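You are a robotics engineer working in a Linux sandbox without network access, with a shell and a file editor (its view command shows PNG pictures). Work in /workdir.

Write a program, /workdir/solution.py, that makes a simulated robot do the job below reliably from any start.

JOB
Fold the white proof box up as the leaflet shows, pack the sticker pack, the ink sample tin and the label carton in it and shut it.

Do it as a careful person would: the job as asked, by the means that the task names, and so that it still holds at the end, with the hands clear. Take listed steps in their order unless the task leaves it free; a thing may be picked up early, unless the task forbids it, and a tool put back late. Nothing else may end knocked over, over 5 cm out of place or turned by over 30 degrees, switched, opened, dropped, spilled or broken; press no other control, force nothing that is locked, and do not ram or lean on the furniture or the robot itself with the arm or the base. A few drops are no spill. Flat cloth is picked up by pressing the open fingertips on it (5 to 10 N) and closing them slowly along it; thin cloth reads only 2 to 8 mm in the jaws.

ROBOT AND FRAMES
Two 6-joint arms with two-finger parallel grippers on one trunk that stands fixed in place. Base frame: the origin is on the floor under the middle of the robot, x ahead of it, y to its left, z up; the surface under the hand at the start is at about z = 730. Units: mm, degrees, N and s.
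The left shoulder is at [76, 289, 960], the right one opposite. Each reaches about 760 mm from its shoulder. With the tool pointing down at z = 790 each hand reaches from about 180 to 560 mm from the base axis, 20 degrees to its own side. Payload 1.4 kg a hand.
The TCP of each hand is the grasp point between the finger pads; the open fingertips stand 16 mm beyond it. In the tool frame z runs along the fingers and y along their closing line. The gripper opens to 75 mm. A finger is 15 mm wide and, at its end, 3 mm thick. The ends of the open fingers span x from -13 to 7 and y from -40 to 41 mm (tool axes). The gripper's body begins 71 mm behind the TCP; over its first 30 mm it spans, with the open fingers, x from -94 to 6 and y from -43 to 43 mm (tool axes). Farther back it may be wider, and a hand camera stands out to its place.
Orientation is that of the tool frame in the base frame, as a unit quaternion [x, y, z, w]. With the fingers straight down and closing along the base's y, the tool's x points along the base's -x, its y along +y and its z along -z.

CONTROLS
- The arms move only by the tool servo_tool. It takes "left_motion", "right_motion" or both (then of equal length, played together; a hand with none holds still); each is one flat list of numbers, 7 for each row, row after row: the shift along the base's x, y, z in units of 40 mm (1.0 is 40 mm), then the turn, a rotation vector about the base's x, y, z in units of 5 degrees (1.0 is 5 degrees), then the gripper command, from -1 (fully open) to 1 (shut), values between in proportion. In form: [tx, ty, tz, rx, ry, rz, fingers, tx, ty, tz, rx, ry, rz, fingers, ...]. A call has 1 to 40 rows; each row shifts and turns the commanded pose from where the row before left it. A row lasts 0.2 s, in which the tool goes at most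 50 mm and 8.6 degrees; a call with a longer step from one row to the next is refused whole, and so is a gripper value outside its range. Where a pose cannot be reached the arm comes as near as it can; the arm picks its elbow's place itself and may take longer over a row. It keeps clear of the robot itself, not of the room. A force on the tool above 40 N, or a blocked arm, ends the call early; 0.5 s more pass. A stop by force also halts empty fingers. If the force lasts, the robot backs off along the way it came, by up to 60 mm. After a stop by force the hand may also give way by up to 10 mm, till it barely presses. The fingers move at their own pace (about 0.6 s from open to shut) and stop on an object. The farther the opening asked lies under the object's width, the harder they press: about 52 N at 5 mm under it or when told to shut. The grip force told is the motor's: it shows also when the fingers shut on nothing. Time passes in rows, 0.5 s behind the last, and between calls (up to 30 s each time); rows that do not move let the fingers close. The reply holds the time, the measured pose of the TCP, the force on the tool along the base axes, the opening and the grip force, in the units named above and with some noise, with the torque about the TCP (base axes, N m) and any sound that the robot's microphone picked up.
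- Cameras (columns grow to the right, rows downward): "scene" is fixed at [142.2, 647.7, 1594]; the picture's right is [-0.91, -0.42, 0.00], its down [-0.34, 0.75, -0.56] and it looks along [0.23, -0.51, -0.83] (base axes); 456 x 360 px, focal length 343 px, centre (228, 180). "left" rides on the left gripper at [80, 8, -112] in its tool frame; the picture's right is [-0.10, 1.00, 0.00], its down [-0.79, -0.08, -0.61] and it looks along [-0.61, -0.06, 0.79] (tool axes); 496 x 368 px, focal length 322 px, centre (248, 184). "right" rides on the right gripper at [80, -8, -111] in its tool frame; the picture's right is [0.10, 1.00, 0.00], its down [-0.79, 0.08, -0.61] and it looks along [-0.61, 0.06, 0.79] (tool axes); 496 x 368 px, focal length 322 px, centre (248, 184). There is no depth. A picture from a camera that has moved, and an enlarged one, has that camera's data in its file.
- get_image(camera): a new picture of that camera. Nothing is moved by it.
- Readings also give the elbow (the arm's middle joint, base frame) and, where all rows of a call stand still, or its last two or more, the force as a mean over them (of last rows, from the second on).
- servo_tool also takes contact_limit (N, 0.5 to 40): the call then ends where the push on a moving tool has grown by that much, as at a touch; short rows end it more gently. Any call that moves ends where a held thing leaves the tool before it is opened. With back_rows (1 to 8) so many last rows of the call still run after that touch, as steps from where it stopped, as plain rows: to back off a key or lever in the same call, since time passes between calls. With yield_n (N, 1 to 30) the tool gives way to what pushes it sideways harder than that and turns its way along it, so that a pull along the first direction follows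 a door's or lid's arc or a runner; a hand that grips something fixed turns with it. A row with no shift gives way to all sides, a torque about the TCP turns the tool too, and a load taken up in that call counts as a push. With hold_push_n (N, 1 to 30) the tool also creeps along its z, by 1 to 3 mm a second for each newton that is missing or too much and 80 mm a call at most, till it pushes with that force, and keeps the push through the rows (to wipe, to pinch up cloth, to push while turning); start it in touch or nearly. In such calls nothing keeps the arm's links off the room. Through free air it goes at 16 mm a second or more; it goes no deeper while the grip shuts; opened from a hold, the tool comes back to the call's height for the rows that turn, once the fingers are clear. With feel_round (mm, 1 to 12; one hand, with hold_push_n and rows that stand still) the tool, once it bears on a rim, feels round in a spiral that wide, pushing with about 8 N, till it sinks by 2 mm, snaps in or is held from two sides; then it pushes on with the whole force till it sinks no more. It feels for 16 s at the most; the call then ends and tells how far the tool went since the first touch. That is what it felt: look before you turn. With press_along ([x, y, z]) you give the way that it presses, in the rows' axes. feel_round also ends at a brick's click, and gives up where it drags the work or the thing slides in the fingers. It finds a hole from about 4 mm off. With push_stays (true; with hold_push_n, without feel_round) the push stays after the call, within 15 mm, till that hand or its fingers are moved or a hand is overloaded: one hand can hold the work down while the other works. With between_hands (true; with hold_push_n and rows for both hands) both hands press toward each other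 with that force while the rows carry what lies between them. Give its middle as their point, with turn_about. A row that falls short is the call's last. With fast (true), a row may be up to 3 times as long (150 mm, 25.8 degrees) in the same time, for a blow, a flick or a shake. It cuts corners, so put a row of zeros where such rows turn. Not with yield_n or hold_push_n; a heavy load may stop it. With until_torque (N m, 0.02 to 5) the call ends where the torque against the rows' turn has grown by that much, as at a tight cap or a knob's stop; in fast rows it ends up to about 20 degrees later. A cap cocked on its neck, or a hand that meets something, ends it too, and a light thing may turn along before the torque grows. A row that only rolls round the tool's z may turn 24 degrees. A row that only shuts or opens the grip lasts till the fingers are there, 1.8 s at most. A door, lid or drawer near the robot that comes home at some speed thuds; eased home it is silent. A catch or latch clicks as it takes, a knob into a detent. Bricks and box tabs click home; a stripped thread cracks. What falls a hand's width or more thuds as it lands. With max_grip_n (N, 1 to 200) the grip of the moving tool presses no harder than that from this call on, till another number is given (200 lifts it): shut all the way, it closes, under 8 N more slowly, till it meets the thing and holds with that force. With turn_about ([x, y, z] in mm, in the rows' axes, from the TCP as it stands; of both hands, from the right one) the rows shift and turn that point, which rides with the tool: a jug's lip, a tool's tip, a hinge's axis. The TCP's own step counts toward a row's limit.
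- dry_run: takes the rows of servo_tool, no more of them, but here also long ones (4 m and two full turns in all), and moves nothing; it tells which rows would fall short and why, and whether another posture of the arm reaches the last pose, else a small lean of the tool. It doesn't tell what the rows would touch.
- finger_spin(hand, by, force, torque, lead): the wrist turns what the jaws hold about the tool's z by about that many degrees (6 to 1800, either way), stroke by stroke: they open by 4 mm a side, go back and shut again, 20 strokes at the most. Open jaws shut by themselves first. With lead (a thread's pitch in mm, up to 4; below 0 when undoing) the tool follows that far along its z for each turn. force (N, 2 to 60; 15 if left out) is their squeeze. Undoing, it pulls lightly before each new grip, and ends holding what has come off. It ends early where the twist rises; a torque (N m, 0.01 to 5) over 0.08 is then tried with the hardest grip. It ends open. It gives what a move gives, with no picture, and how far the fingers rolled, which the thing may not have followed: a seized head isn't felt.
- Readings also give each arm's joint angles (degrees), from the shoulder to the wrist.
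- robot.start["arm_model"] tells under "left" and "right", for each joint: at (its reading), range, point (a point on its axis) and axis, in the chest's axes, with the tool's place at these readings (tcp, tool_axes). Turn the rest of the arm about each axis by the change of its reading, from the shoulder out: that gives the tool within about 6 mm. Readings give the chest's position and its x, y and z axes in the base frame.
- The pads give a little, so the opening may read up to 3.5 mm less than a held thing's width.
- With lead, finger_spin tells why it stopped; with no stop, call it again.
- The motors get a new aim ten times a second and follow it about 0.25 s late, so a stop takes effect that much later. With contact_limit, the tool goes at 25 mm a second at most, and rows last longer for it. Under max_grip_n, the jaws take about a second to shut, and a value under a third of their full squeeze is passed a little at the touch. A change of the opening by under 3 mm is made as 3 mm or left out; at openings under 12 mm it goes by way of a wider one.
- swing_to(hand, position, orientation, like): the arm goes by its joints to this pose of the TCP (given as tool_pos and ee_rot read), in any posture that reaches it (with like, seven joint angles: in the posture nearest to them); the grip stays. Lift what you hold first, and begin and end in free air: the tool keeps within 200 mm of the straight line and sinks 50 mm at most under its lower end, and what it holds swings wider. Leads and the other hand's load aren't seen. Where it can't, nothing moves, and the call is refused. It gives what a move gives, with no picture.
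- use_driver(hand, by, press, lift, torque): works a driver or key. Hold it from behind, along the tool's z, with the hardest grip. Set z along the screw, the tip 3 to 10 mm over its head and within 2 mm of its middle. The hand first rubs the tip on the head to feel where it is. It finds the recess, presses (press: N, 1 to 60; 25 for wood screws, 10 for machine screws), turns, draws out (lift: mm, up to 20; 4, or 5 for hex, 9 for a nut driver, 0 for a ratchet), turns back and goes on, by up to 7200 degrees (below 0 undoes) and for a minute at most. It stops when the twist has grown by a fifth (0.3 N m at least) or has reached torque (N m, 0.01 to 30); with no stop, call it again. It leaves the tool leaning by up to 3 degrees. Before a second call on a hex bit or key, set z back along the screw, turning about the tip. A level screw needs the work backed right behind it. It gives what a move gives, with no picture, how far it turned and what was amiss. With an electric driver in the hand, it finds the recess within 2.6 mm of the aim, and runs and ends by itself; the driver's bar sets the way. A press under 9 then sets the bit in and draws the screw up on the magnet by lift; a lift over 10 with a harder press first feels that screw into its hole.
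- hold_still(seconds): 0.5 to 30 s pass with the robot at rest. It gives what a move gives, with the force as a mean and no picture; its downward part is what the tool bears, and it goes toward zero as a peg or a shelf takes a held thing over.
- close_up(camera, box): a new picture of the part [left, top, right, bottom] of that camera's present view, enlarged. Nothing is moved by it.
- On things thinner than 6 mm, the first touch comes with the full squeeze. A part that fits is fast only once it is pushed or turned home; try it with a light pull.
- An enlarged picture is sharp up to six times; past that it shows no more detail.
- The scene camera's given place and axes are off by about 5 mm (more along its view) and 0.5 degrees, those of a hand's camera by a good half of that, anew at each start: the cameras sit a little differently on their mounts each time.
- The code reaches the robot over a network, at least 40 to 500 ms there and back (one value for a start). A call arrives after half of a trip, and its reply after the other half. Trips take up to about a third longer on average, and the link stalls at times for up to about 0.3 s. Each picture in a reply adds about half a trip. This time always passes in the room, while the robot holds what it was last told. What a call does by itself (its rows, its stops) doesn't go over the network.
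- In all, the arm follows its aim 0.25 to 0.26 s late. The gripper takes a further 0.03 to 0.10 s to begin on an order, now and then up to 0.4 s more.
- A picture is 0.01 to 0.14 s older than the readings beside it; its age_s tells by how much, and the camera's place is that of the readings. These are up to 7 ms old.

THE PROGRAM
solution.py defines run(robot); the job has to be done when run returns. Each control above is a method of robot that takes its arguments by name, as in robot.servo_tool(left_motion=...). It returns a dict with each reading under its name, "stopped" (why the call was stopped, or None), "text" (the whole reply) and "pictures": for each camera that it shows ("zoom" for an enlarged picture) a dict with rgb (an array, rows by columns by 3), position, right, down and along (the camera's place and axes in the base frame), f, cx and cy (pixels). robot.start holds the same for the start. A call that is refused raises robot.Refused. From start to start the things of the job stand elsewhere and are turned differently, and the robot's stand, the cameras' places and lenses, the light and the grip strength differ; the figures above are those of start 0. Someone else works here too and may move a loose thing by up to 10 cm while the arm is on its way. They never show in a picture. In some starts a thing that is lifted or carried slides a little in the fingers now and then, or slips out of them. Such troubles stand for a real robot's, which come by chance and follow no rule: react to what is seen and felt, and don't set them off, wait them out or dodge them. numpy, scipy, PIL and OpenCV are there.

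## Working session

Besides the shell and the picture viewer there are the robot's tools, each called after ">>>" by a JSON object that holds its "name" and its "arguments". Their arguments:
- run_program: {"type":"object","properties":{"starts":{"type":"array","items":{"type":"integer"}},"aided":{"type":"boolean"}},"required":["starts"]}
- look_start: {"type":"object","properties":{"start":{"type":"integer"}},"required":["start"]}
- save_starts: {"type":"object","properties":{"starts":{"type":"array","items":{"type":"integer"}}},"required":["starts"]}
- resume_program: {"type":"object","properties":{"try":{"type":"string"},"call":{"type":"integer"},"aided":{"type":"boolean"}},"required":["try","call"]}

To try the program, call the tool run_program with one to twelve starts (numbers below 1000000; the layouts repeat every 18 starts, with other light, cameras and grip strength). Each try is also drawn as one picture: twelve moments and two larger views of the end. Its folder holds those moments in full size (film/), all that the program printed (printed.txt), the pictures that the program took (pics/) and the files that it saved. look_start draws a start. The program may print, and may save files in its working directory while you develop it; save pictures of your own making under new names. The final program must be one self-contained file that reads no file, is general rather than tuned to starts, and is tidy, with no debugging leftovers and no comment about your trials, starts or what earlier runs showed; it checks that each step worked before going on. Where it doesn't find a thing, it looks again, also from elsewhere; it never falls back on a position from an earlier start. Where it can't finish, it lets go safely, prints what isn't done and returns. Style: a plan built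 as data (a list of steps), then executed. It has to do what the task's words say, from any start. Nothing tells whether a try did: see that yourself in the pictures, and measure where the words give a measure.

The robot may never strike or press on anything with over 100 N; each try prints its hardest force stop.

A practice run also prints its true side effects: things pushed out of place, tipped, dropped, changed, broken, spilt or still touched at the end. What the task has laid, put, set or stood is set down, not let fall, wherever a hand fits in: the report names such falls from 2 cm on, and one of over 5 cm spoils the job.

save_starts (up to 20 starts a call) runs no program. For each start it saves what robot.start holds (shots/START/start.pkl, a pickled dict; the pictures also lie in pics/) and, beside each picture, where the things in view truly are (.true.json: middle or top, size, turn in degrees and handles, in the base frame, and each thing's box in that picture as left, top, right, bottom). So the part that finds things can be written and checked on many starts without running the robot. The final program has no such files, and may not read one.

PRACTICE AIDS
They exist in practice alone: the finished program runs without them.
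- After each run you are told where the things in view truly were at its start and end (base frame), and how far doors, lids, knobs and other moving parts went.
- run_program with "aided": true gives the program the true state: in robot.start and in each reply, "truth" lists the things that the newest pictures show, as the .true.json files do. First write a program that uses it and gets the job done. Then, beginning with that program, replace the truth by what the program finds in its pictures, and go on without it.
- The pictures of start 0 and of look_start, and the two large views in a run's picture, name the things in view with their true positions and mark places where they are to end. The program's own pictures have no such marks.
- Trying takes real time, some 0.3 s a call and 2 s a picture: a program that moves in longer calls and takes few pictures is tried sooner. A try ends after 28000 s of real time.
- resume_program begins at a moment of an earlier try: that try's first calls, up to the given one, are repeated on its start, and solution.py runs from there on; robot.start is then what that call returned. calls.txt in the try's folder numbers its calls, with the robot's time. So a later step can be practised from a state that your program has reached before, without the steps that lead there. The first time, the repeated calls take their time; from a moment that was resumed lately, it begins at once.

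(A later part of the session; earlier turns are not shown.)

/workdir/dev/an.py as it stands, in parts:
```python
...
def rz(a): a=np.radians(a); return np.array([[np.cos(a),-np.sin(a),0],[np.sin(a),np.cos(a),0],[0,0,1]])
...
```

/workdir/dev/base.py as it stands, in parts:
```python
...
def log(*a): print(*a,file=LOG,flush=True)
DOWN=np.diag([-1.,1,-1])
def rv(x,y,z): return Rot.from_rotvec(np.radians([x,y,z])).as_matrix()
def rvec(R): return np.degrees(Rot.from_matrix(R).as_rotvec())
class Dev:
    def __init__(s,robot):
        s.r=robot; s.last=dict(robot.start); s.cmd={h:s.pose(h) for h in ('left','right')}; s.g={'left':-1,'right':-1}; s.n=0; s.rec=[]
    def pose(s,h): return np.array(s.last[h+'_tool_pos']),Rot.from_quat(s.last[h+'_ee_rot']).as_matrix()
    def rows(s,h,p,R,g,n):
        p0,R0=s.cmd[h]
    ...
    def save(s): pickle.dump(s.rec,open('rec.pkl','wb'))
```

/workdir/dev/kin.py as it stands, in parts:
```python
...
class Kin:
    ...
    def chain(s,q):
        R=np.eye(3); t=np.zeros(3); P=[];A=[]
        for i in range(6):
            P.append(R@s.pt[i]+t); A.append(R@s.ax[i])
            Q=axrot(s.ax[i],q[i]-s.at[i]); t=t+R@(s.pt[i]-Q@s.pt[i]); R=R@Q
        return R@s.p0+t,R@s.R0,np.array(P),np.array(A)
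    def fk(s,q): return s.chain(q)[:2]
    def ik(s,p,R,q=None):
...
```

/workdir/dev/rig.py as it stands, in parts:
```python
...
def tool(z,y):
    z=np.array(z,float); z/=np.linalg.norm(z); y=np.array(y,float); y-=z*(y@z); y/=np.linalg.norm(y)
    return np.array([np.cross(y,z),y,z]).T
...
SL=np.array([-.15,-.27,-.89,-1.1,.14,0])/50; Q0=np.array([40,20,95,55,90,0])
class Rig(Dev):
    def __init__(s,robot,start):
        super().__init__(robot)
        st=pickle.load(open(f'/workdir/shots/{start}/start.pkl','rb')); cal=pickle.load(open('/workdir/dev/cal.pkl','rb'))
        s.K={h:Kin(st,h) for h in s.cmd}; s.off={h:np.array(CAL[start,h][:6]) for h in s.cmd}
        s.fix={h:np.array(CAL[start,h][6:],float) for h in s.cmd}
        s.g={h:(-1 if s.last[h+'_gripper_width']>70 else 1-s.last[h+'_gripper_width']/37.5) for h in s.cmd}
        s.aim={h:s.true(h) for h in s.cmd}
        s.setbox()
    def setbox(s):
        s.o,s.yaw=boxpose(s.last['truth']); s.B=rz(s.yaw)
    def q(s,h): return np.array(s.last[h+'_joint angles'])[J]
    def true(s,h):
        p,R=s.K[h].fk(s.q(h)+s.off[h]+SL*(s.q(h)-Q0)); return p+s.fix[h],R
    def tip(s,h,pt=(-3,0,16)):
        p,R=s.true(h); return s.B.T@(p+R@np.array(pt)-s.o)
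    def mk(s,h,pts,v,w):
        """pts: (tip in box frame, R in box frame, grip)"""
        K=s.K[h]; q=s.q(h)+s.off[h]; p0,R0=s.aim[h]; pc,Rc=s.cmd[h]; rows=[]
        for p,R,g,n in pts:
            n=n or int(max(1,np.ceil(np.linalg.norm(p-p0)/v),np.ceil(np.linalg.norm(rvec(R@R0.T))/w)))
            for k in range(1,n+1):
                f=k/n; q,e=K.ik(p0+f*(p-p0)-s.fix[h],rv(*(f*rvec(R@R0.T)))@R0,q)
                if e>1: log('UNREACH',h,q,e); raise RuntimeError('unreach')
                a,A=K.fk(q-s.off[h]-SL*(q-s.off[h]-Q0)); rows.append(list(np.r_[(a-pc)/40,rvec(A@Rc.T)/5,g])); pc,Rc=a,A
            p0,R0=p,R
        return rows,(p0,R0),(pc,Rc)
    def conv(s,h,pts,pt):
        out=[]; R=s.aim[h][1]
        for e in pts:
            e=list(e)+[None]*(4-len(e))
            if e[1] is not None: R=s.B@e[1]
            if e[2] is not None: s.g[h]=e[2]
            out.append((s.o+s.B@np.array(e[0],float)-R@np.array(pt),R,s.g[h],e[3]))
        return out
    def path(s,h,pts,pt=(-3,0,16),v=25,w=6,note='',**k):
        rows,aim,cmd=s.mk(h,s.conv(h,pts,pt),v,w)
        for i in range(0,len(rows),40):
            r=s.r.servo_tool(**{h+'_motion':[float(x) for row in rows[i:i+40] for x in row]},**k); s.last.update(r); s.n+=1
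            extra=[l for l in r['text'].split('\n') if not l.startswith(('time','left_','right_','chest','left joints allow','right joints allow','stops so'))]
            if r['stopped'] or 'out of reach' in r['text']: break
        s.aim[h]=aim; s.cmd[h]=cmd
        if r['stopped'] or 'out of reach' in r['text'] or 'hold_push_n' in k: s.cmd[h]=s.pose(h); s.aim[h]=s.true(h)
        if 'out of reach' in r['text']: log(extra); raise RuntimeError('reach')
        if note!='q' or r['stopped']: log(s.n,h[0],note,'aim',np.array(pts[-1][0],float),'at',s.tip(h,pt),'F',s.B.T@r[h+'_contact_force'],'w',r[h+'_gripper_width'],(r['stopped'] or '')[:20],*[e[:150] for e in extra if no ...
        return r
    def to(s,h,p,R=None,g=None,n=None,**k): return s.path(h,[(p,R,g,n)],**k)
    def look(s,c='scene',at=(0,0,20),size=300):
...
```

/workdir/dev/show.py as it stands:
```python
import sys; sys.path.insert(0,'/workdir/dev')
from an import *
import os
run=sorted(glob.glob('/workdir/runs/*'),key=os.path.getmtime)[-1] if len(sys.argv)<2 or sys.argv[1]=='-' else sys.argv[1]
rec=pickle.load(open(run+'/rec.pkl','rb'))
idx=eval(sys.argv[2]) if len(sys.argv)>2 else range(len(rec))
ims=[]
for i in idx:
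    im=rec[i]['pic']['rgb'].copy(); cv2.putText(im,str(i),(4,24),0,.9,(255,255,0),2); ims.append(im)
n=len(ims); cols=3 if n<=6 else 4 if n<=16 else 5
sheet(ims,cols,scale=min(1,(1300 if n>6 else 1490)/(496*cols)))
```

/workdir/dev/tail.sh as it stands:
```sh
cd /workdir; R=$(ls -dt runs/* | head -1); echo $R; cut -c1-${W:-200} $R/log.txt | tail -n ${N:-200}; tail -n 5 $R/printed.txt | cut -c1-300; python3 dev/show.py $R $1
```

```bash
cd /workdir; cat > solution.py <<'E'
import sys,os,traceback
sys.path.insert(0,'/workdir/dev')
from rig import *
def run(robot):
    d=Rig(robot,9)
    try: go(d)
    except Exception: log(traceback.format_exc()[-300:])
    finally: d.save()
def go(d):
    h='left'
    R0=tool([0,-.1,-1],[1,0,0])
    W=lambda:d.last[h+'_gripper_width']
    def st(n): log('      ',n,d.tip(h,(-3,W()/2,16)),d.tip(h,(-3,-W()/2,16)),d.last[h+'_gripper_force'],W(),d.B.T@d.last[h+'_contact_force'],d.B.T@d.last[h+'_wrist_torque'])
    for t0,F,tilts in ((-2.5,18,(5,10,15)),(-2,18,(8,16,24)),(-2,18,(12,24)),(-2,18,(12,24)),(-2,18,(12,24)),(-2,18,(12,24))):
        R=rv(0,t0,0)@R0; A=(-3,37.5,16)
        d.to(h,[-72,0,50],R,-1,pt=A,note='q'); d.to(h,[-72,0,-32],pt=A,v=8,note='q'); st('down')
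        r=d.to(h,[-72,0,-32],g=1,n=10,pt=A,max_grip_n=F,note='q'); st('shut')
        p=d.tip(h,(-3,W()/2,16))
        for a in tilts:
            r=d.to(h,[p[0],0,-32-a*.5],rv(0,a,0)@R0,pt=(-3,W()/2,16),w=2.5,note='q'); st(a)
        d.look(h)
        d.to(h,[p[0]+10,0,8],g=-1,pt=A,n=3,note='q'); d.to(h,[p[0]+10,0,50],rv(0,10,0)@R0,pt=A,note='q'); d.look(h); d.setbox()
E
python3 dev/mock.py 9; tail -n 3 /tmp/log.txt
```

```text
mock ok
       24 [-109.9    0.   -43.9] [-109.9    0.   -43.9] 0 0.0 [0. 0. 0.] [0. 0. 0.]
    pic 10 [474.0, 153.0, 731.0] -15.0 0 
    pic 11 [474.0, 153.0, 731.0] -15.0 0 
```

>>> {"name": "run_program", "arguments": {"starts": [9], "aided": true}}

```text
start 9: the program ran to its end; ended at 112 s after 56 calls; force stops 0; side effects: none; picture: runs/020_start9/film.png
truly, at the start (base frame, mm): white proof box middle [474.0, 153.0, 731.0], turned -15.0 degrees; sticker pack middle [500.0, -378.0, 749.0], turned 29.0 degrees; white proof box inside top [475.0, 154.0, 733.0], turned -15.0 degrees; ink sample tin middle [466.0, -297.0, 753.0], turned 26.0 degrees; label carton middle [419.0, -220.0, 752.0], turned 22.0 degrees; white proof box left front ear middle [333.0, 74.0, 731.0], turned to -0.0 degrees (shut 90.0, open 0.0); white proof box inner wall middle [432.0, -10.0, 731.0], turned to -0.0 degrees (shut 90.0, open 0.0); white proof box wall top middle [439.0, 17.0, 731.0], turned to -0.0 degrees (shut 90.0, open 0.0); white proof box left side middle [362.0, 182.0, 731.0], turned to 0.0 degrees (shut 90.0, open 0.0); white proof box front wall middle [446.0, 45.0, 731.0], turned to -0.0 degrees (shut 90.0, open 0.0); proofs board middle [460.0, -294.0, 737.0], turned 26.0 degrees; white proof box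 left back ear middle [390.0, 290.0, 731.0], turned to 0.0 degrees (shut 90.0, open 0.0); white proof box right front ear middle [559.0, 14.0, 731.0], turned to -0.0 degrees (shut 90.0, open 0.0); white proof box back wall middle [503.0, 261.0, 731.0], turned to -0.0 degrees (shut 90.0, open 0.0); white proof box right side middle [587.0, 123.0, 731.0], turned to 0.0 degrees (shut 90.0, open 0.0)
truly, at the end (base frame, mm): white proof box middle [458.0, 158.0, 732.0], turned -16.0 degrees; sticker pack middle [500.0, -378.0, 749.0], turned 29.0 degrees; white proof box inside top [458.0, 159.0, 733.0], turned -16.0 degrees; ink sample tin middle [466.0, -297.0, 753.0], turned 26.0 degrees; label carton middle [419.0, -220.0, 752.0], turned 22.0 degrees; white proof box left side middle [347.0, 189.0, 739.0], turned to 18.1 degrees (shut 90.0, open 0.0); white proof box left back ear middle [377.0, 296.0, 739.0], turned to 0.0 degrees (shut 90.0, open 0.0); white proof box left front ear middle [316.0, 81.0, 739.0], turned to 0.0 degrees (shut 90.0, open 0.0); white proof box back wall middle [488.0, 265.0, 732.0], turned to 0.0 degrees (shut 90.0, open 0.0); white proof box front wall middle [427.0, 50.0, 732.0], turned to 0.1 degrees (shut 90.0, open 0.0); white proof box wall top middle [420.0, 23.0, 732.0], turned to -0.0 degrees (shut 90.0, open 0.0); white proof box inner wall middle [412.0, -4.0, 732.0], turned to -0.0 degrees (shut 90.0, open 0.0); white proof box left lid wing middle [416.0, 400.0, 732.0], turned to 0.0 degrees (shut 90.0, open 0.0); white proof box right side middle [570.0, 126.0, 732.0], turned to 0.0 degrees (shut 90.0, open 0.0); white proof box lid middle [517.0, 368.0, 732.0], turned to -0.0 degrees (shut 90.0, open 0.0); white proof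 box right back ear middle [600.0, 233.0, 732.0], turned to 0.0 degrees (shut 90.0, open 0.0)
truly, parts that move: white proof box left front ear turns from 90 (shut) to 0 (open) degrees: -0 at the start, -0 to -0 on the way, 0 at the end; white proof box inner wall turns from 90 (shut) to 0 (open) degrees: -0 at the start, -0 to -0 on the way, -0 at the end; white proof box wall top turns from 90 (shut) to 0 (open) degrees: -0 at the start, -0 to -0 on the way, -0 at the end; white proof box left side turns from 90 (shut) to 0 (open) degrees: 0 at the start, 0 to 43.4 on the way, 18.1 at the end; white proof box front wall turns from 90 (shut) to 0 (open) degrees: -0 at the start, -0 to 0.1 on the way, 0.1 at the end; white proof box left back ear turns from 90 (shut) to 0 (open) degrees: 0 at the start, 0 to 0 on the way, 0 at the end; white proof box right front ear turns from 90 (shut) to 0 (open) degrees: -0 at the start, -0 to -0 on the way, 0 at the end; white proof box back wall turns from 90 (shut) to 0 (open) degrees: -0 at the start, -0 to -0 on the way, 0 at the end
```

```bash
cd /workdir; sh dev/tail.sh
```

```text
runs/020_start9
       down [-68.    0.5   3.1] [-142.9   -0.4   -0.1] 0.1 75.0 [-2.8 -1.6 28. ] [-0.   0.9  0. ]
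       shut [-75.6   0.4   2.1] [-140.6   -0.6    0.1] 15.0 65.1 [-6.6 -1.  27.4] [-0.1 -0.2  0. ]
       5 [-75.8   0.6   2.1] [-140.4   -0.3    7.8] 15.1 64.9 [-5.7 -3.2 22.8] [ 0.1 -0.9 -0.1]
       10 [-76.7   1.1   1.9] [-126.1    0.5    9.8] 0.2 50.0 [-1.3 -3.  20.4] [ 0.1 -0.6 -0.1]
       15 [-78.    0.9   2.2] [-99.7   0.7   7.3] 0.0 22.3 [ 1.6 -2.3 17.3] [ 0.1 -0.3 -0. ]
    pic 0 [471.0, 153.0, 731.0] -15.0 0 
    pic 1 [472.0, 153.0, 732.0] -15.0 0 
       down [-69.    0.6   2.4] [-144.     0.    -0.4] 0.5 75.0 [-3.7 -1.6 25.7] [-0.1  0.8  0. ]
       shut [-77.9   1.1   1.3] [-141.7    0.2   -0.5] 15.2 63.8 [-8.1 -1.8 26.8] [-0.1 -0.7 -0.1]
       8 [-78.2   1.4   1.5] [-140.8    0.6   10.5] 14.9 63.2 [-6.5 -2.3 22.3] [ 0.1 -1.  -0.1]
       16 [-79.5   1.5   2. ] [-116.5    1.1   11.5] 0.2 38.2 [-0.2 -1.1 17.6] [ 0.1 -0.5 -0.1]
       24 [-80.4   1.4   2.3] [-93.6   1.2   7.9] 0.0 14.3 [-1.2 -1.7 15.7] [ 0.1 -0.3 -0.1]
    pic 2 [467.0, 154.0, 731.0] -15.0 0 
    pic 3 [467.0, 154.0, 732.0] -15.0 0 
       down [-68.8   1.6   2.9] [-143.7    0.8    0.2] 0.0 75.0 [-3.8 -2.4 26.5] [-0.   0.8  0. ]
       shut [-76.3   2.    1.3] [-142.4    1.    -0.5] 14.7 66.1 [-5.7 -2.6 27. ] [-0.1 -0.2 -0. ]
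       12 [-76.7   2.1   1.9] [-130.5    1.7   12.5] 0.0 54.8 [-3.8 -2.8 19.3] [ 0.  -0.7 -0.1]
       24 [-78.4   2.3   2.6] [-103.4    2.    12.7] 0.1 26.9 [-0.  -2.2 17. ] [ 0.  -0.3 -0.1]
    pic 4 [463.0, 155.0, 731.0] -16.0 0 
    pic 5 [463.0, 155.0, 732.0] -16.0 0 
       down [-69.8   1.9   2.4] [-144.7    1.    -0.3] 0.0 75.0 [-4.1 -2.4 27.8] [-0.   0.9  0. ]
       shut [-76.1   2.1   1.9] [-141.5    1.1   -0.2] 14.8 65.5 [-4.6 -3.7 28.1] [ 0.  -0.1  0.1]
       12 [-76.5   2.1   1.7] [-139.4    1.3   15.4] 14.7 64.3 [-6.  -1.6 22.4] [-0.  -1.  -0.1]
       24 [-79.6   2.1   2.1] [-112.1    1.7   15.9] 0.1 35.3 [-1.5 -0.8 17.2] [ 0.  -0.5 -0.1]
    pic 6 [459.0, 156.0, 731.0] -16.0 0 LS=5
    pic 7 [458.0, 156.0, 732.0] -16.0 0 LS=5
       down [-68.2   0.9   2.2] [-143.1    0.1   -0.2] 0.1 75.0 [-2.  -1.6 27.4] [-0.  1.  0.]
       shut [-74.    1.1   1.7] [-141.6    0.3   -0.2] 15.6 67.6 [-4.6 -2.5 29. ] [-0.1 -0.1 -0. ]
       12 [-74.3   1.4   1.7] [-138.9    0.6   15.7] 15.4 66.1 [-4.8 -3.3 22.1] [ 0.1 -1.  -0.2]
       24 [-85.4   0.9   2.2] [-132.5    0.    25. ] 4.6 52.3 [-1.1 -2.1 18.4] [ 0.1 -0.6 -0.1]
    pic 8 [457.0, 157.0, 731.0] -16.0 0 LS=35
    pic 9 [459.0, 157.0, 732.0] -16.0 0 LS=14
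       down [-70.    0.3   2.4] [-145.    -0.4   -0. ] 0.0 75.0 [-2.8 -3.5 29.1] [-0.1  0.9  0. ]
       shut [-75.7   0.1   1.8] [-140.8   -0.6   -0.2] 15.2 65.1 [-4.9 -3.8 28.8] [-0.1 -0.3 -0.1]
       12 [-79.    0.5   2.1] [-137.3   -0.1   15.4] 9.3 59.8 [-1.  -3.8 22.5] [ 0.1 -0.7 -0.1]
       24 [-91.1   0.3   2.2] [-133.1   -0.5   23.2] 4.8 47.0 [-3.2 -1.6 18.7] [-0.1 -0.6 -0.2]
    pic 10 [457.0, 158.0, 731.0] -16.0 0 LS=43
    pic 11 [458.0, 158.0, 732.0] -16.0 0 LS=18
```

```bash
cd /workdir; python3 - <<'E'
import re
s=open('dev/rig.py').read()
s=s.replace("        s.aim[h]=aim; s.cmd[h]=cmd\n","        s.aim[h]=aim; s.cmd[h]=cmd\n        if not r['stopped'] and 'hold_push_n' not in k: s.hist.append((h,s.K[h].ik(*cmd,s.q(h))[0],s.q(h),r[h+'_contact_force'],r[h+'_wrist_torque']))\n")
s=s.replace("        s.setbox()\n    def setbox","        s.setbox(); s.hist=[]\n    def save(s): super().save(); pickle.dump(s.hist,open('hist.pkl','wb'))\n    def setbox",1)
open('dev/rig.py','w').write(s)
E
cat > solution.py <<'E'
import sys,os,traceback
sys.path.insert(0,'/workdir/dev')
from rig import *
def run(robot):
    d=Rig(robot,13)
    try: go(d)
    except Exception: log(traceback.format_exc()[-300:])
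    finally: d.save()
def go(d):
    h='left'
    R0=tool([0,-.1,-1],[1,0,0])
    W=lambda:d.last[h+'_gripper_width']
    def st(n): log('      ',n,d.tip(h,(-3,-W()/2,16)),d.tip(h,(-3,W()/2,16)),d.last[h+'_gripper_force'],W(),d.B.T@d.last[h+'_contact_force'])
    for t0,F,tilts in ((-2.3,15,(6,12)),(-2,15,(8,16)),(-2,15,(15,30)),(-2,12,(15,30,42)),(-2,12,(20,35,45,55)),(-2,12,(20,35,45,55))):
        R=rv(0,-t0,0)@R0; A=(-3,-37.5,16); v=30
        d.to(h,[72,v,50],R,-1,pt=A,note='q'); d.to(h,[72,v,-38],pt=A,v=8,note='q'); st('down')
        r=d.to(h,[72,v,-38],g=1,n=10,pt=A,max_grip_n=F,note='q'); st('shut')
        p=d.tip(h,(-3,-W()/2,16))
        for a in tilts:
            r=d.to(h,[p[0]-a*.2,v,-38-a*.7],rv(0,-a*.8,0)@R0,pt=(-3,-W()/2,16),w=2.5,note='q'); st(a)
        d.look(h)
        d.to(h,[p[0]-10,v,8],g=-1,pt=A,n=3,note='q'); d.to(h,[p[0]-10,v,50],rv(0,-10,0)@R0,pt=A,note='q'); d.look(h); d.setbox()
E
python3 dev/mock.py 13; tail -n 3 /tmp/log.txt
```

```text
mock ok
       55 [ 98.3  30.1 -76.6] [ 98.3  30.1 -76.6] 0 0.0 [0. 0. 0.]
    pic 10 [362.0, 59.0, 731.0] -11.0 0 
    pic 11 [362.0, 59.0, 731.0] -11.0 0 
```

>>> {"name": "run_program", "arguments": {"starts": [13], "aided": true}}

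```text
start 13: the program ran to its end; ended at 74 s after 37 calls; force stops 0; side effects: none; picture: runs/021_start13/film.png
truly, at the start (base frame, mm): white proof box middle [362.0, 59.0, 731.0], turned -11.0 degrees; sticker pack middle [306.0, -268.0, 749.0], turned -82.0 degrees; white proof box inside top [362.0, 61.0, 733.0], turned -11.0 degrees; ink sample tin middle [394.0, -265.0, 753.0], turned -85.0 degrees; label carton middle [483.0, -249.0, 752.0], turned -89.0 degrees; white proof box left side middle [247.0, 81.0, 731.0], turned to 0.0 degrees (shut 90.0, open 0.0); proofs board middle [398.0, -260.0, 737.0], turned -85.0 degrees; white proof box left front ear middle [226.0, -29.0, 731.0], turned to -0.0 degrees (shut 90.0, open 0.0); white proof box front wall middle [340.0, -51.0, 731.0], turned to -0.0 degrees (shut 90.0, open 0.0); white proof box inner wall middle [330.0, -106.0, 731.0], turned to -0.0 degrees (shut 90.0, open 0.0); white proof box wall top middle [335.0, -79.0, 731.0], turned to -0.0 degrees (shut 90.0, open 0.0); white proof box left back ear middle [269.0, 190.0, 731.0], turned to 0.0 degrees (shut 90.0, open 0.0); white proof box back wall middle [383.0, 169.0, 731.0], turned to -0.0 degrees (shut 90.0, open 0.0); white proof box right side middle [476.0, 37.0, 731.0], turned to 0.0 degrees (shut 90.0, open 0.0); white proof box right front ear middle [455.0, -74.0, 731.0], turned to -0.0 degrees (shut 90.0, open 0.0); white proof box right back ear middle [497.0, 146.0, 731.0], turned to 0.0 degrees (shut 90.0, open 0.0)
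truly, at the end (base frame, mm): white proof box middle [431.0, 55.0, 732.0], turned -21.0 degrees; sticker pack middle [306.0, -268.0, 749.0], turned -82.0 degrees; white proof box inside top [432.0, 57.0, 733.0], turned -21.0 degrees; ink sample tin middle [394.0, -265.0, 753.0], turned -85.0 degrees; label carton middle [483.0, -249.0, 752.0], turned -89.0 degrees; white proof box right side middle [541.0, 14.0, 732.0], turned to 0.0 degrees (shut 90.0, open 0.0); white proof box right back ear middle [579.0, 119.0, 732.0], turned to 0.5 degrees (shut 90.0, open 0.0); white proof box back wall middle [470.0, 160.0, 731.0], turned to -0.0 degrees (shut 90.0, open 0.0); white proof box right front ear middle [501.0, -91.0, 732.0], turned to 0.0 degrees (shut 90.0, open 0.0); white proof box front wall middle [392.0, -49.0, 731.0], turned to -0.0 degrees (shut 90.0, open 0.0); box leaflet middle [733.0, 126.0, 863.0], turned -105.0 degrees; white proof box right lid wing middle [609.0, 226.0, 732.0], turned to 0.0 degrees (shut 90.0, open 0.0); white proof box wall top middle [382.0, -76.0, 731.0], turned to 0.0 degrees (shut 90.0, open 0.0); proofs board middle [398.0, -260.0, 737.0], turned -85.0 degrees; white proof box lid middle [508.0, 260.0, 731.0], turned to 0.0 degrees (shut 90.0, open 0.0); white proof box inner wall middle [372.0, -102.0, 732.0], turned to 0.0 degrees (shut 90.0, open 0.0)
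truly, parts that move: white proof box left side turns from 90 (shut) to 0 (open) degrees: 0 at the start, 0 to 0.1 on the way, 0.1 at the end; white proof box left front ear turns from 90 (shut) to 0 (open) degrees: -0 at the start, -0 to -0 on the way, -0 at the end; white proof box front wall turns from 90 (shut) to 0 (open) degrees: -0 at the start, -0 to -0 on the way, -0 at the end; white proof box inner wall turns from 90 (shut) to 0 (open) degrees: -0 at the start, -0 to -0 on the way, 0 at the end; white proof box wall top turns from 90 (shut) to 0 (open) degrees: -0 at the start, -0 to -0 on the way, 0 at the end; white proof box left back ear turns from 90 (shut) to 0 (open) degrees: 0 at the start, 0 to 0 on the way, 0 at the end; white proof box back wall turns from 90 (shut) to 0 (open) degrees: -0 at the start, -0 to -0 on the way, -0 at the end; white proof box right side turns from 90 (shut) to 0 (open) degrees: 0 at the start, 0 to 7.1 on the way, 0 at the end
```

```bash
cd /workdir; sh dev/tail.sh
```

```text
runs/021_start13
       down [76.2 27.2 -0.9] [151.1  27.5  -3. ] 0.0 74.9 [-7.6  1.8 12.9]
       shut [93.4 26.6 -1.6] [138.8  26.9  -2.5] 13.2 45.4 [-1.6  0.4 12.6]
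       6 [94.2 27.5 -1. ] [139.5  27.9   2.5] 12.8 45.4 [-0.8 -1.1 17.8]
       12 [102.1  27.5  -1.6] [125.7  27.7   2.4] 1.6 24.0 [-3.9 -2.1 18.6]
    pic 0 [369.0, 59.0, 731.0] -12.0 0 
    pic 1 [365.0, 62.0, 732.0] -13.0 0 
       down [75.8 28.7 -1.2] [150.7  29.1  -2.7] 0.7 74.9 [-6.4  1.2 12.7]
       shut [94.6 27.9 -0.9] [138.8  28.2  -1.5] 11.8 44.2 [-0.2 -0.6 12.5]
       8 [97.8 28.1 -1.3] [129.   28.3   1.8] 1.9 31.4 [-2.1 -2.1 16.8]
       16 [104.7  28.   -1.3] [116.8  28.    1.7] 1.4 12.5 [-8.4  0.5 20.1]
    pic 2 [374.0, 63.0, 731.0] -14.0 0 
    pic 3 [375.0, 64.0, 731.0] -15.0 0 
       down [76.  29.1 -1.4] [150.9  29.5  -3.7] 0.1 74.9 [-6.6  0.8 12.2]
       shut [96.8 28.5 -1.4] [139.   28.8  -2.1] 12.3 42.2 [-1.2 -0.3 11.9]
       15 [100.2  29.   -2. ] [129.   29.1   4. ] 1.1 29.4 [-6.3  0.5 17.6]
       30 [141.9  24.9  -2.7] [141.9  24.9  -2.7] 39.3 0.0 [-6.7  0.1 14.9]
    pic 4 [416.0, 57.0, 731.0] -19.0 0 
    pic 5 [397.0, 65.0, 732.0] -19.0 0 
       down [76.2 27.8 -1.4] [151.1  28.   -3.4] 0.6 74.9 [ 2.3 -1.  10.2]
       shut [117.2  27.3  -2.3] [117.2  27.3  -2.3] 2.2 0.0 [-3.   0.8 10.1]
       15 [123.3  27.8  -2.1] [123.3  27.8  -2.1] 1.3 0.0 [-2.9 -0.9 15.4]
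       30 [154.9  25.8  -2.9] [154.9  25.8  -2.9] 0.0 0.0 [-3.8  0.6 13.4]
       42 [161.8  25.1  -3.5] [161.8  25.1  -3.5] 0.0 0.0 [-1.9  0.3  8.5]
    pic 6 [444.0, 49.0, 731.0] -20.0 0 
    pic 7 [431.0, 55.0, 732.0] -21.0 0 
UNREACH left [ 30.   80.3  24.   83.2  84.8 -79.9] 69.42928632097811
 49, in path
    rows,aim,cmd=s.mk(h,s.conv(h,pts,pt),v,w)
                 ~~~~^^^^^^^^^^^^^^^^^^^^^^^^
  File "/workdir/dev/rig.py", line 36, in mk
    if e>1: log('UNREACH',h,q,e); raise RuntimeError('unreach')
                                  ^^^^^^^^^^^^^^^^^^^^^^^^^^^^^
RuntimeError: unreach
```

```bash
cd /workdir; cat > /tmp/k.py <<'E'
import sys; sys.path.insert(0,'/workdir/dev')
from an import *; from kin import *
np.set_printoptions(precision=2)
H=pickle.load(open(sys.argv[1]+'/hist.pkl','rb')); st=pickle.load(open('shots/13/start.pkl','rb'))
D=[];T=[]
for h,qc,q,F,M in H:
    K=Kin(st,h); p,R,P,A=K.chain(q)
    tau=-(np.cross(A,p-P)@np.array(F)/1000+A@np.array(M)); D.append(qc-q); T.append(tau)
D=np.array(D);T=np.array(T)
for j in range(6):
    A=np.c_[np.radians(D[:,j]),np.ones(len(D))]; x=np.linalg.lstsq(A,T[:,j],rcond=None)[0]; print(j,x,'rms',np.std(A@x-T[:,j]),'range',D[:,j].min(),D[:,j].max())
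for d,t in list(zip(D,T))[:14]: print(d,t)
E
python3 /tmp/k.py runs/021_start13
```

```text
0 [76.51  0.03] rms 0.32967251006126186 range -0.8140415183043572 0.13577707532193273
1 [79.68 -0.31] rms 1.0655101530154951 range -1.101452452149907 5.695952904858466
2 [70.35 -0.63] rms 1.0954104652319592 range -0.9233248265545413 3.2337098227846326
3 [ 5.18 -0.46] rms 0.8927665899880235 range -7.6580711078987385 6.124372153940417
4 [12.51  0.05] rms 0.08478943926487988 range -3.520204747541655 0.057186777512796994
5 [ 6.77 -0.08] rms 0.1644259954065944 range -1.0146311256893767 0.9531946733736021
[-0.18  0.54  0.08  0.02 -0.19 -0.42] [-0.05 -0.11 -0.58 -0.6  -0.01 -0.13]
[-0.18  3.96  1.45 -4.74 -0.18 -0.42] [-0.3   3.86 -0.1  -2.43  0.02 -0.44]
[-0.18  3.86  1.66 -4.35 -0.28 -0.52] [-0.02  5.04  1.9  -0.92 -0.1  -0.17]
[-0.13  4.24  2.34 -6.91  0.06 -0.61] [-0.64  7.48  3.51 -0.46 -0.08 -0.02]
[-0.76  5.1   1.54 -7.03 -1.39 -1.01] [-1.55  7.48  3.15 -0.47 -0.04 -0.03]
[-0.18 -0.64 -0.32  1.39 -0.86 -0.03] [ 0.11 -0.83 -0.71 -0.28 -0.03 -0.04]
[-0.02 -1.06  0.4  -0.4  -0.3  -0.  ] [-0.34  0.09  1.21  1.07  0.1   0.18]
[-0.02  0.58 -0.34  0.3  -0.38 -0.32] [ 0.13 -1.27 -2.05 -1.5  -0.02 -0.28]
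[-0.12  4.25  0.79 -4.26 -0.38 -0.42] [-0.35  4.08  0.32 -2.07  0.01 -0.3 ]
[-0.12  3.85  1.8  -4.47 -0.48 -0.52] [-0.23  5.37  2.44 -0.5  -0.11 -0.11]
[-0.37  4.59  1.87 -7.4  -0.31 -0.76] [-1.27  7.04  3.2  -0.4   0.04 -0.04]
[-0.81  5.7   1.43 -6.93 -2.03 -0.95] [-0.89  7.16  1.76 -1.19 -0.51 -0.17]
[ 0.14 -0.14 -0.22 -0.1  -0.38  0.42] [ 0.32 -0.98 -0.83 -0.32 -0.06 -0.04]
[-0.16 -0.95 -0.51  0.55 -0.09  0.14] [-0.29 -0.28 -0.39 -0.22  0.07 -0.07]
```

```bash
cd /workdir; python3 - <<'E'
s=open('dev/rig.py').read()
old=s[s.index("    def mk("):s.index("    def path(")]
new='''    def mk(s,h,pts,v,w):
        """pts: (tcp, R, grip, n, wrench at the tcp)"""
        K=s.K[h]; q=s.q(h)+s.off[h]; p0,R0=s.aim[h]; pc,Rc=s.cmd[h]; rows=[]; W0=s.W[h]
        for p,R,g,n,W in pts:
            n=n or int(max(1,np.ceil(np.linalg.norm(p-p0)/v),np.ceil(np.linalg.norm(rvec(R@R0.T))/w),np.ceil(np.linalg.norm((W-W0)[:3])/5)))
            for k in range(1,n+1):
                f=k/n; q,e=K.ik(p0+f*(p-p0)-s.fix[h],rv(*(f*rvec(R@R0.T)))@R0,q)
                if e>1: log('UNREACH',h,q,e); raise RuntimeError('unreach')
                t,_,P,A=K.chain(q); Wk=W0+f*(W-W0); dq=np.degrees((np.cross(A,t-P)@Wk[:3]+A@Wk[3:])/1000/KP)
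                a,A=K.fk(q-s.off[h]-SL*(q-s.off[h]-Q0)+dq)
                m=int(max(1,np.ceil(np.linalg.norm(a-pc)/48),np.ceil(np.linalg.norm(rvec(A@Rc.T))/8.3)))
                rows+=[list(np.r_[(a-pc)/40/m,rvec(A@Rc.T)/5/m,g])]*m; pc,Rc=a,A
            p0,R0,W0=p,R,W
        s.W[h]=W0
        return rows,(p0,R0),(pc,Rc)
    def conv(s,h,pts,pt):
        out=[]; R=s.aim[h][1]
        for e in pts:
            e=list(e)+[None]*(5-len(e))
            if e[1] is not None: R=s.B@e[1]
            if e[2] is not None: s.g[h]=e[2]
            W=np.zeros(6)
            for at,F in ([] if e[4] is None else e[4] if isinstance(e[4],list) and isinstance(e[4][0],tuple) else [(pt,e[4])]):
                F=s.B@np.array(F,float); W+=np.r_[F,np.cross(R@np.array(at),F)]
            out.append((s.o+s.B@np.array(e[0],float)-R@np.array(pt),R,s.g[h],e[3],W))
        return out
'''
s=s.replace(old,new)
s=s.replace("def to(s,h,p,R=None,g=None,n=None,**k): return s.path(h,[(p,R,g,n)],**k)","def to(s,h,p,R=None,g=None,n=None,F=None,**k): return s.path(h,[(p,R,g,n,F)],**k)")
s=s.replace("s.setbox(); s.hist=[]","s.setbox(); s.hist=[]; s.W={h:np.zeros(6) for h in s.cmd}")
s=s.replace("s.cmd[h]=s.pose(h); s.aim[h]=s.true(h)","s.cmd[h]=s.pose(h); s.aim[h]=s.true(h); s.W[h]=np.zeros(6)")
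s=s.replace("class Rig(Dev)","KP=np.array([80,80,80,10,10,10.])\nclass Rig(Dev)")
s=s.replace("log(extra); raise RuntimeError('reach')","log(extra)")
open('dev/rig.py','w').write(s)
E
cat > solution.py <<'E'
import sys,os,traceback
sys.path.insert(0,'/workdir/dev')
from rig import *
def run(robot):
    d=Rig(robot,13)
    try: go(d)
    except Exception: log(traceback.format_exc()[-300:])
    finally: d.save()
def go(d):
    h='left'
    R0=tool([0,-.1,-1],[1,0,0])
    W=lambda:d.last[h+'_gripper_width']
    def st(n): log('      ',n,d.tip(h,(-3,-W()/2,16)),d.tip(h,(-3,W()/2,16)),d.last[h+'_gripper_force'],W(),d.B.T@d.last[h+'_contact_force'])
    for t0,F,tilts in ((-2.3,10,(6,12)),(-2,10,(8,16)),(-2,12,(15,30)),(-2,14,(15,30,42)),(-2,14,(20,35,50)),(-2,14,(20,35,50))):
        R=rv(0,-t0,0)@R0; A=(-3,-37.5,16); B=(-3,37.5,16); v=30
        Wr=[(A,[0,0,-22]),(B,[0,0,-4])]
        d.to(h,[72,v,50],R,-1,pt=A,note='q'); d.path(h,[([72,v,2],),([72,v,0],None,None,None,Wr)],pt=A,v=10,note='q'); st('down')
        r=d.to(h,[72,v,0],g=1,n=10,pt=A,max_grip_n=F,note='q',F=Wr); st('shut')
        p=d.tip(h,(-3,-W()/2,16))
        for a in tilts:
            A=(-3,-W()/2,16); B=(-3,W()/2,16); f=4+a*.15
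            r=d.to(h,[p[0],v,0],rv(0,-a,0)@R0,pt=A,w=4,note='q',F=[(A,[0,0,-26]),(B,[0,0,f])]); st(a)
            if W()<25: break
        d.look(h); A=(-3,-37.5,16)
        d.to(h,[p[0]-10,v,8],g=-1,pt=A,n=3,note='q'); d.to(h,[p[0]-10,v,50],rv(0,-10,0)@R0,pt=A,note='q'); d.look(h); d.setbox()
E
python3 dev/mock.py 13; tail -n 3 /tmp/log.txt
```

```text
mock ok
       20 [ -8.4  52.8 -56. ] [ -8.4  52.8 -56. ] 0 0.0 [0. 0. 0.]
    pic 10 [362.0, 59.0, 731.0] -11.0 0 
    pic 11 [362.0, 59.0, 731.0] -11.0 0 
```

>>> {"name": "run_program", "arguments": {"starts": [13], "aided": true}}

```text
start 13: the program ran to its end; ended at 116 s after 56 calls; force stops 0; side effects: none; picture: runs/022_start13/film.png
truly, at the start (base frame, mm): white proof box middle [362.0, 59.0, 731.0], turned -11.0 degrees; sticker pack middle [306.0, -268.0, 749.0], turned -82.0 degrees; white proof box inside top [362.0, 61.0, 733.0], turned -11.0 degrees; ink sample tin middle [394.0, -265.0, 753.0], turned -85.0 degrees; label carton middle [483.0, -249.0, 752.0], turned -89.0 degrees; white proof box left side middle [247.0, 81.0, 731.0], turned to 0.0 degrees (shut 90.0, open 0.0); proofs board middle [398.0, -260.0, 737.0], turned -85.0 degrees; white proof box left front ear middle [226.0, -29.0, 731.0], turned to -0.0 degrees (shut 90.0, open 0.0); white proof box front wall middle [340.0, -51.0, 731.0], turned to -0.0 degrees (shut 90.0, open 0.0); white proof box inner wall middle [330.0, -106.0, 731.0], turned to -0.0 degrees (shut 90.0, open 0.0); white proof box wall top middle [335.0, -79.0, 731.0], turned to -0.0 degrees (shut 90.0, open 0.0); white proof box left back ear middle [269.0, 190.0, 731.0], turned to 0.0 degrees (shut 90.0, open 0.0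); white proof box back wall middle [383.0, 169.0, 731.0], turned to -0.0 degrees (shut 90.0, open 0.0); white proof box right side middle [476.0, 37.0, 731.0], turned to 0.0 degrees (shut 90.0, open 0.0); white proof box right front ear middle [455.0, -74.0, 731.0], turned to -0.0 degrees (shut 90.0, open 0.0); white proof box right back ear middle [497.0, 146.0, 731.0], turned to 0.0 degrees (shut 90.0, open 0.0)
truly, at the end (base frame, mm): white proof box middle [310.0, 78.0, 732.0], turned -13.0 degrees; sticker pack middle [306.0, -268.0, 749.0], turned -82.0 degrees; white proof box inside top [311.0, 79.0, 733.0], turned -13.0 degrees; ink sample tin middle [394.0, -265.0, 753.0], turned -85.0 degrees; label carton middle [483.0, -249.0, 752.0], turned -89.0 degrees; white proof box right side middle [421.0, 52.0, 743.0], turned to 28.3 degrees (shut 90.0, open 0.0); white proof box right back ear middle [446.0, 160.0, 743.0], turned to 0.0 degrees (shut 90.0, open 0.0); white proof box right front ear middle [396.0, -58.0, 743.0], turned to 0.0 degrees (shut 90.0, open 0.0); white proof box back wall middle [335.0, 186.0, 732.0], turned to 0.0 degrees (shut 90.0, open 0.0); white proof box front wall middle [285.0, -31.0, 732.0], turned to 0.0 degrees (shut 90.0, open 0.0); white proof box wall top middle [279.0, -59.0, 732.0], turned to -0.0 degrees (shut 90.0, open 0.0); proofs board middle [398.0, -260.0, 737.0], turned -85.0 degrees; white proof box lid middle [359.0, 290.0, 732.0], turned to -0.0 degrees (shut 90.0, open 0.0); white proof box inner wall middle [273.0, -86.0, 732.0], turned to -0.0 degrees (shut 90.0, open 0.0); white proof box left side middle [197.0, 104.0, 732.0], turned to 0.1 degrees (shut 90.0, open 0.0); white proof box left back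 ear middle [222.0, 212.0, 732.0], turned to 0.1 degrees (shut 90.0, open 0.0)
truly, parts that move: white proof box left side turns from 90 (shut) to 0 (open) degrees: 0 at the start, 0 to 0.1 on the way, 0.1 at the end; white proof box left front ear turns from 90 (shut) to 0 (open) degrees: -0 at the start, -0 to -0 on the way, -0 at the end; white proof box front wall turns from 90 (shut) to 0 (open) degrees: -0 at the start, -0 to 0.1 on the way, 0 at the end; white proof box inner wall turns from 90 (shut) to 0 (open) degrees: -0 at the start, -0 to -0 on the way, -0 at the end; white proof box wall top turns from 90 (shut) to 0 (open) degrees: -0 at the start, -0 to -0 on the way, -0 at the end; white proof box left back ear turns from 90 (shut) to 0 (open) degrees: 0 at the start, 0 to 0.1 on the way, 0.1 at the end; white proof box back wall turns from 90 (shut) to 0 (open) degrees: -0 at the start, -0 to -0 on the way, 0 at the end; white proof box right side turns from 90 (shut) to 0 (open) degrees: 0 at the start, 0 to 62.7 on the way, 28.3 at the end
```

```bash
cd /workdir; sh dev/tail.sh
```

```text
runs/022_start13
       down [70.7 28.1 -3. ] [145.5  28.1  -6.3] 0.0 74.9 [-1.4 -0.5 24.5]
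       shut [71.3 27.6 -2.8] [139.   27.7  -6.4] 7.2 67.8 [-2.4  0.6 24.1]
       6 [72.3 28.5 -1.5] [136.9  28.7   4.9] 8.1 65.0 [ 1.  -1.4 20.1]
       12 [74.1 28.7 -1.4] [119.9  28.6   7.6] 0.1 46.7 [-1.2 -0.4 17.8]
    pic 0 [363.0, 59.0, 731.0] -11.0 0 
    pic 1 [362.0, 60.0, 732.0] -11.0 0 
       down [70.7 29.5 -3.1] [145.3  29.3  -6. ] 0.1 74.6 [ 2.  -1.7 23.7]
       shut [71.  29.  -2.8] [138.8  29.   -6.2] 10.9 67.8 [-0.7  0.2 24.5]
       8 [69.7 28.9 -1.6] [136.   28.7   7.1] 6.4 66.9 [ 2.3 -1.3 19.7]
       16 [77.4 30.3 -1.3] [97.6 30.3  3.5] 0.0 20.8 [-3.2 -0.3 17.7]
    pic 2 [368.0, 58.0, 731.0] -11.0 0 RS=2
    pic 3 [366.0, 59.0, 732.0] -11.0 0 RS=2
       down [69.7 28.2 -3.1] [144.6  28.   -6.3] 0.2 74.9 [-2.2  0.4 23.7]
       shut [70.5 28.1 -3.1] [138.2  28.1  -6.9] 11.3 67.8 [-0.9 -0.3 23.4]
       15 [71.4 28.9 -1.3] [133.3  29.   14.8] 8.0 64.0 [-0.1 -1.2 18. ]
       30 [73.  28.4 -0.9] [112.8  28.3  21. ] 0.0 45.4 [-0.9 -1.4 13.9]
    pic 4 [368.0, 59.0, 731.0] -11.0 0 RS=8
    pic 5 [367.0, 59.0, 732.0] -11.0 0 RS=8
       down [70.8 27.6 -2.9] [144.9  27.5  -5.8] 0.1 74.2 [ 3.5 -1.  23.9]
       shut [72.  27.5 -2.8] [138.1  27.5  -5.9] 13.9 66.2 [-1.6  0.2 24.1]
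       15 [77.3 28.2 -0.9] [131.9  28.4  14. ] 6.3 56.6 [ 0.8 -1.4 13.9]
       30 [82.5 27.1 -1.2] [114.1  27.2  17.2] 0.0 36.5 [ 2.8 -0.9 11.3]
       42 [74.3 27.4 -2.5] [82.2 27.4  4. ] 0.1 10.2 [2.7 0.8 9.4]
    pic 6 [356.0, 63.0, 731.0] -11.0 0 RS=10
    pic 7 [348.0, 65.0, 732.0] -11.0 0 RS=10
       down [71.  28.2 -2.2] [145.9  28.1  -5.1] 0.0 74.9 [ 0.6 -0.7 23.1]
       shut [71.7 28.2 -2.6] [137.8  28.1  -6.1] 13.8 66.2 [ 0.1 -0.7 24.1]
       20 [73.  27.8 -0.9] [129.1  27.8  18.9] 4.7 59.5 [ 1.2 -1.1 18.3]
       35 [79.3 28.3 -0.8] [90.1 28.2  6. ] 0.2 12.8 [ 2.6 -1.2  6.5]
    pic 8 [339.0, 68.0, 731.0] -12.0 0 RS=16
    pic 9 [328.0, 71.0, 732.0] -12.0 0 RS=15
       down [71.  27.9 -1.5] [145.9  28.   -4.3] 0.0 74.9 [ 3.3 -1.6 23.6]
       shut [71.6 28.4 -2.1] [136.8  28.6  -5.6] 12.0 65.3 [ 0.5  0.  23.9]
       20 [73.1 27.4 -0.8] [127.7  27.4  18.5] 5.2 57.9 [-0.9 -1.3 16.2]
       35 [79.6 26.4 -0.2] [116.4  26.7  25.5] 10.2 44.8 [ 4.8 -1.   8.3]
       50 [72.5 27.4 -2.6] [101.2  27.5  30.1] 10.1 43.5 [ 2.9 -0.4 11. ]
    pic 10 [315.0, 75.0, 731.0] -13.0 0 RS=63
    pic 11 [310.0, 78.0, 732.0] -13.0 0 RS=28
```

```bash
cd /workdir; tail -n 4 runs/022_start13/calls.txt | cut -c1-200; python3 - <<'E'
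s=open('dev/base.py').read()
s=s.replace("s.r=robot; s.last=dict(robot.start); s.cmd","s.r=robot; s.last=dict(robot.start)\n        if 'right_tool_pos' not in s.last or 'left_tool_pos' not in s.last: s.last.update(robot.hold_still(seconds=.5))\n        s.cmd")
open('dev/base.py','w').write(s)
E
cat > solution.py <<'E'
import sys,os,traceback
sys.path.insert(0,'/workdir/dev')
from rig import *
def run(robot):
    d=Rig(robot,13)
    try: go(d)
    except Exception: log(traceback.format_exc()[-300:])
    finally: d.save()
def go(d):
    d.o=np.array([310,78,730.]); d.yaw=-13; d.B=rz(-13)
    h='left'; R0=tool([0,-.2,-1],[1,0,0]); v=55
    d.to(h,[100,v,90],R0,1,note='q')
    Rr=rz(65)@rv(0,11,0)@DOWN
    d.to('right',[-30,-70,70],Rr,1,note='q'); d.path('right',[([-30,-70,4],),([-30,-70,2],None,None,None,[0,0,-28])],v=15)
    for top in (90,110,130,150,170):
        a0=getattr(d,'ang',{}).get('RS',28)
        def P(a,r=40): t=np.radians(a); return np.array([91.5+r*np.cos(t)+5*np.sin(t),v,1.5+r*np.sin(t)-1.5*np.cos(t)])
        def F(a): t=np.radians(a); f=.42*(a-max(a0,.52*(a-8.5))); return np.array([-f*np.sin(t),0,f*np.cos(t)])
        e=91.5+49*np.cos(np.radians(a0))+6
        d.to(h,[e+8,v,70],R0,note='q'); z=P(a0,33)[2]-5; d.to(h,[e+8,v,z],note='q'); d.to(h,[e,v,z],F=[-6,0,0],note='q')
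        pts=[]
        for a in range(int(a0)+10,top+1,10):
            t=np.radians(a); p=P(a); 
            if a<90: p=np.array([91.5+49*np.cos(t)+5,v,z+(P(90)[2]-z)*(a-a0)/(90-a0)])
            pts.append((p,rv(0,-max(0,a-120)*0,0)@R0,None,2,F(a)+[-6*(a<70),0,0]))
        d.path(h,pts); d.look(h)
        d.path(h,[(P(top),None,None,3,None),([115,v,60],),([115,v,80],)],note='q'); d.look(h); d.setbox()
E
python3 dev/mock.py 13; tail -n 3 /tmp/log.txt
```

```text
53 112.4 s get_image
54 113.8 s servo_tool
55 115.8 s servo_tool
56 115.9 s get_image
mock ok
35 l  aim [53.  55.   9.9] at [-85.5  86.6 -54.3] F [0. 0. 0.] w 0.0  
    pic 8 [362.0, 59.0, 731.0] -11.0 0 
    pic 9 [362.0, 59.0, 731.0] -11.0 0 
```

>>> {"name": "resume_program", "arguments": {"try": "022_start13", "call": 56, "aided": true}}

```text
start 13: the program ran to its end; ended at 146 s after 38 calls; force stops 0; side effects: none; picture: runs/023_start13/film.png
truly, at the start (base frame, mm): white proof box middle [362.0, 59.0, 731.0], turned -11.0 degrees; sticker pack middle [306.0, -268.0, 749.0], turned -82.0 degrees; white proof box inside top [362.0, 61.0, 733.0], turned -11.0 degrees; ink sample tin middle [394.0, -265.0, 753.0], turned -85.0 degrees; label carton middle [483.0, -249.0, 752.0], turned -89.0 degrees; white proof box left side middle [247.0, 81.0, 731.0], turned to 0.0 degrees (shut 90.0, open 0.0); proofs board middle [398.0, -260.0, 737.0], turned -85.0 degrees; white proof box left front ear middle [226.0, -29.0, 731.0], turned to -0.0 degrees (shut 90.0, open 0.0); white proof box front wall middle [340.0, -51.0, 731.0], turned to -0.0 degrees (shut 90.0, open 0.0); white proof box inner wall middle [330.0, -106.0, 731.0], turned to -0.0 degrees (shut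 90.0, open 0.0); white proof box wall top middle [335.0, -79.0, 731.0], turned to -0.0 degrees (shut 90.0, open 0.0); white proof box left back ear middle [269.0, 190.0, 731.0], turned to 0.0 degrees (shut 90.0, open 0.0); white proof box back wall middle [383.0, 169.0, 731.0], turned to -0.0 degrees (shut 90.0, open 0.0); white proof box right side middle [476.0, 37.0, 731.0], turned to 0.0 degrees (shut 90.0, open 0.0); white proof box right front ear middle [455.0, -74.0, 731.0], turned to -0.0 degrees (shut 90.0, open 0.0); white proof box right back ear middle [497.0, 146.0, 731.0], turned to 0.0 degrees (shut 90.0, open 0.0)
truly, at the end (base frame, mm): white proof box middle [253.0, 92.0, 732.0], turned -9.0 degrees; white proof box inside top [253.0, 93.0, 733.0], turned -9.0 degrees; ink sample tin middle [394.0, -265.0, 753.0], turned -85.0 degrees; label carton middle [483.0, -249.0, 752.0], turned -89.0 degrees; white proof box right back ear middle [384.0, 183.0, 742.0], turned to 0.0 degrees (shut 90.0, open 0.0); white proof box right side middle [366.0, 73.0, 742.0], turned to 23.8 degrees (shut 90.0, open 0.0); white proof box front wall middle [235.0, -19.0, 732.0], turned to 0.0 degrees (shut 90.0, open 0.0); white proof box wall top middle [230.0, -47.0, 732.0], turned to -0.0 degrees (shut 90.0, open 0.0); white proof box right front ear middle [347.0, -38.0, 742.0], turned to -0.0 degrees (shut 90.0, open 0.0); white proof box inner wall middle [226.0, -74.0, 732.0], turned to 0.0 degrees (shut 90.0, open 0.0); white proof box back wall middle [271.0, 202.0, 731.0], turned to -0.0 degrees (shut 90.0, open 0.0); white proof box right lid wing middle [394.0, 293.0, 732.0], turned to 0.0 degrees (shut 90.0, open 0.0); white proof box left front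 ear middle [120.0, -1.0, 732.0], turned to 0.0 degrees (shut 90.0, open 0.0); white proof box left side middle [138.0, 110.0, 732.0], turned to 0.1 degrees (shut 90.0, open 0.0); white proof box lid middle [288.0, 307.0, 731.0], turned to 0.0 degrees (shut 90.0, open 0.0); proofs board middle [398.0, -260.0, 737.0], turned -85.0 degrees
truly, parts that move: white proof box left side turns from 90 (shut) to 0 (open) degrees: 0 at the start, 0 to 0.1 on the way, 0.1 at the end; white proof box left front ear turns from 90 (shut) to 0 (open) degrees: -0 at the start, -0 to -0 on the way, 0 at the end; white proof box front wall turns from 90 (shut) to 0 (open) degrees: -0 at the start, -0 to 0.1 on the way, 0 at the end; white proof box inner wall turns from 90 (shut) to 0 (open) degrees: -0 at the start, -0 to -0 on the way, 0 at the end; white proof box wall top turns from 90 (shut) to 0 (open) degrees: -0 at the start, -0 to -0 on the way, -0 at the end; white proof box left back ear turns from 90 (shut) to 0 (open) degrees: 0 at the start, 0 to 0.1 on the way, 0.1 at the end; white proof box back wall turns from 90 (shut) to 0 (open) degrees: -0 at the start, -0 to -0 on the way, -0 at the end; white proof box right side turns from 90 (shut) to 0 (open) degrees: 0 at the start, 0 to 62.7 on the way, 23.8 at the end
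```

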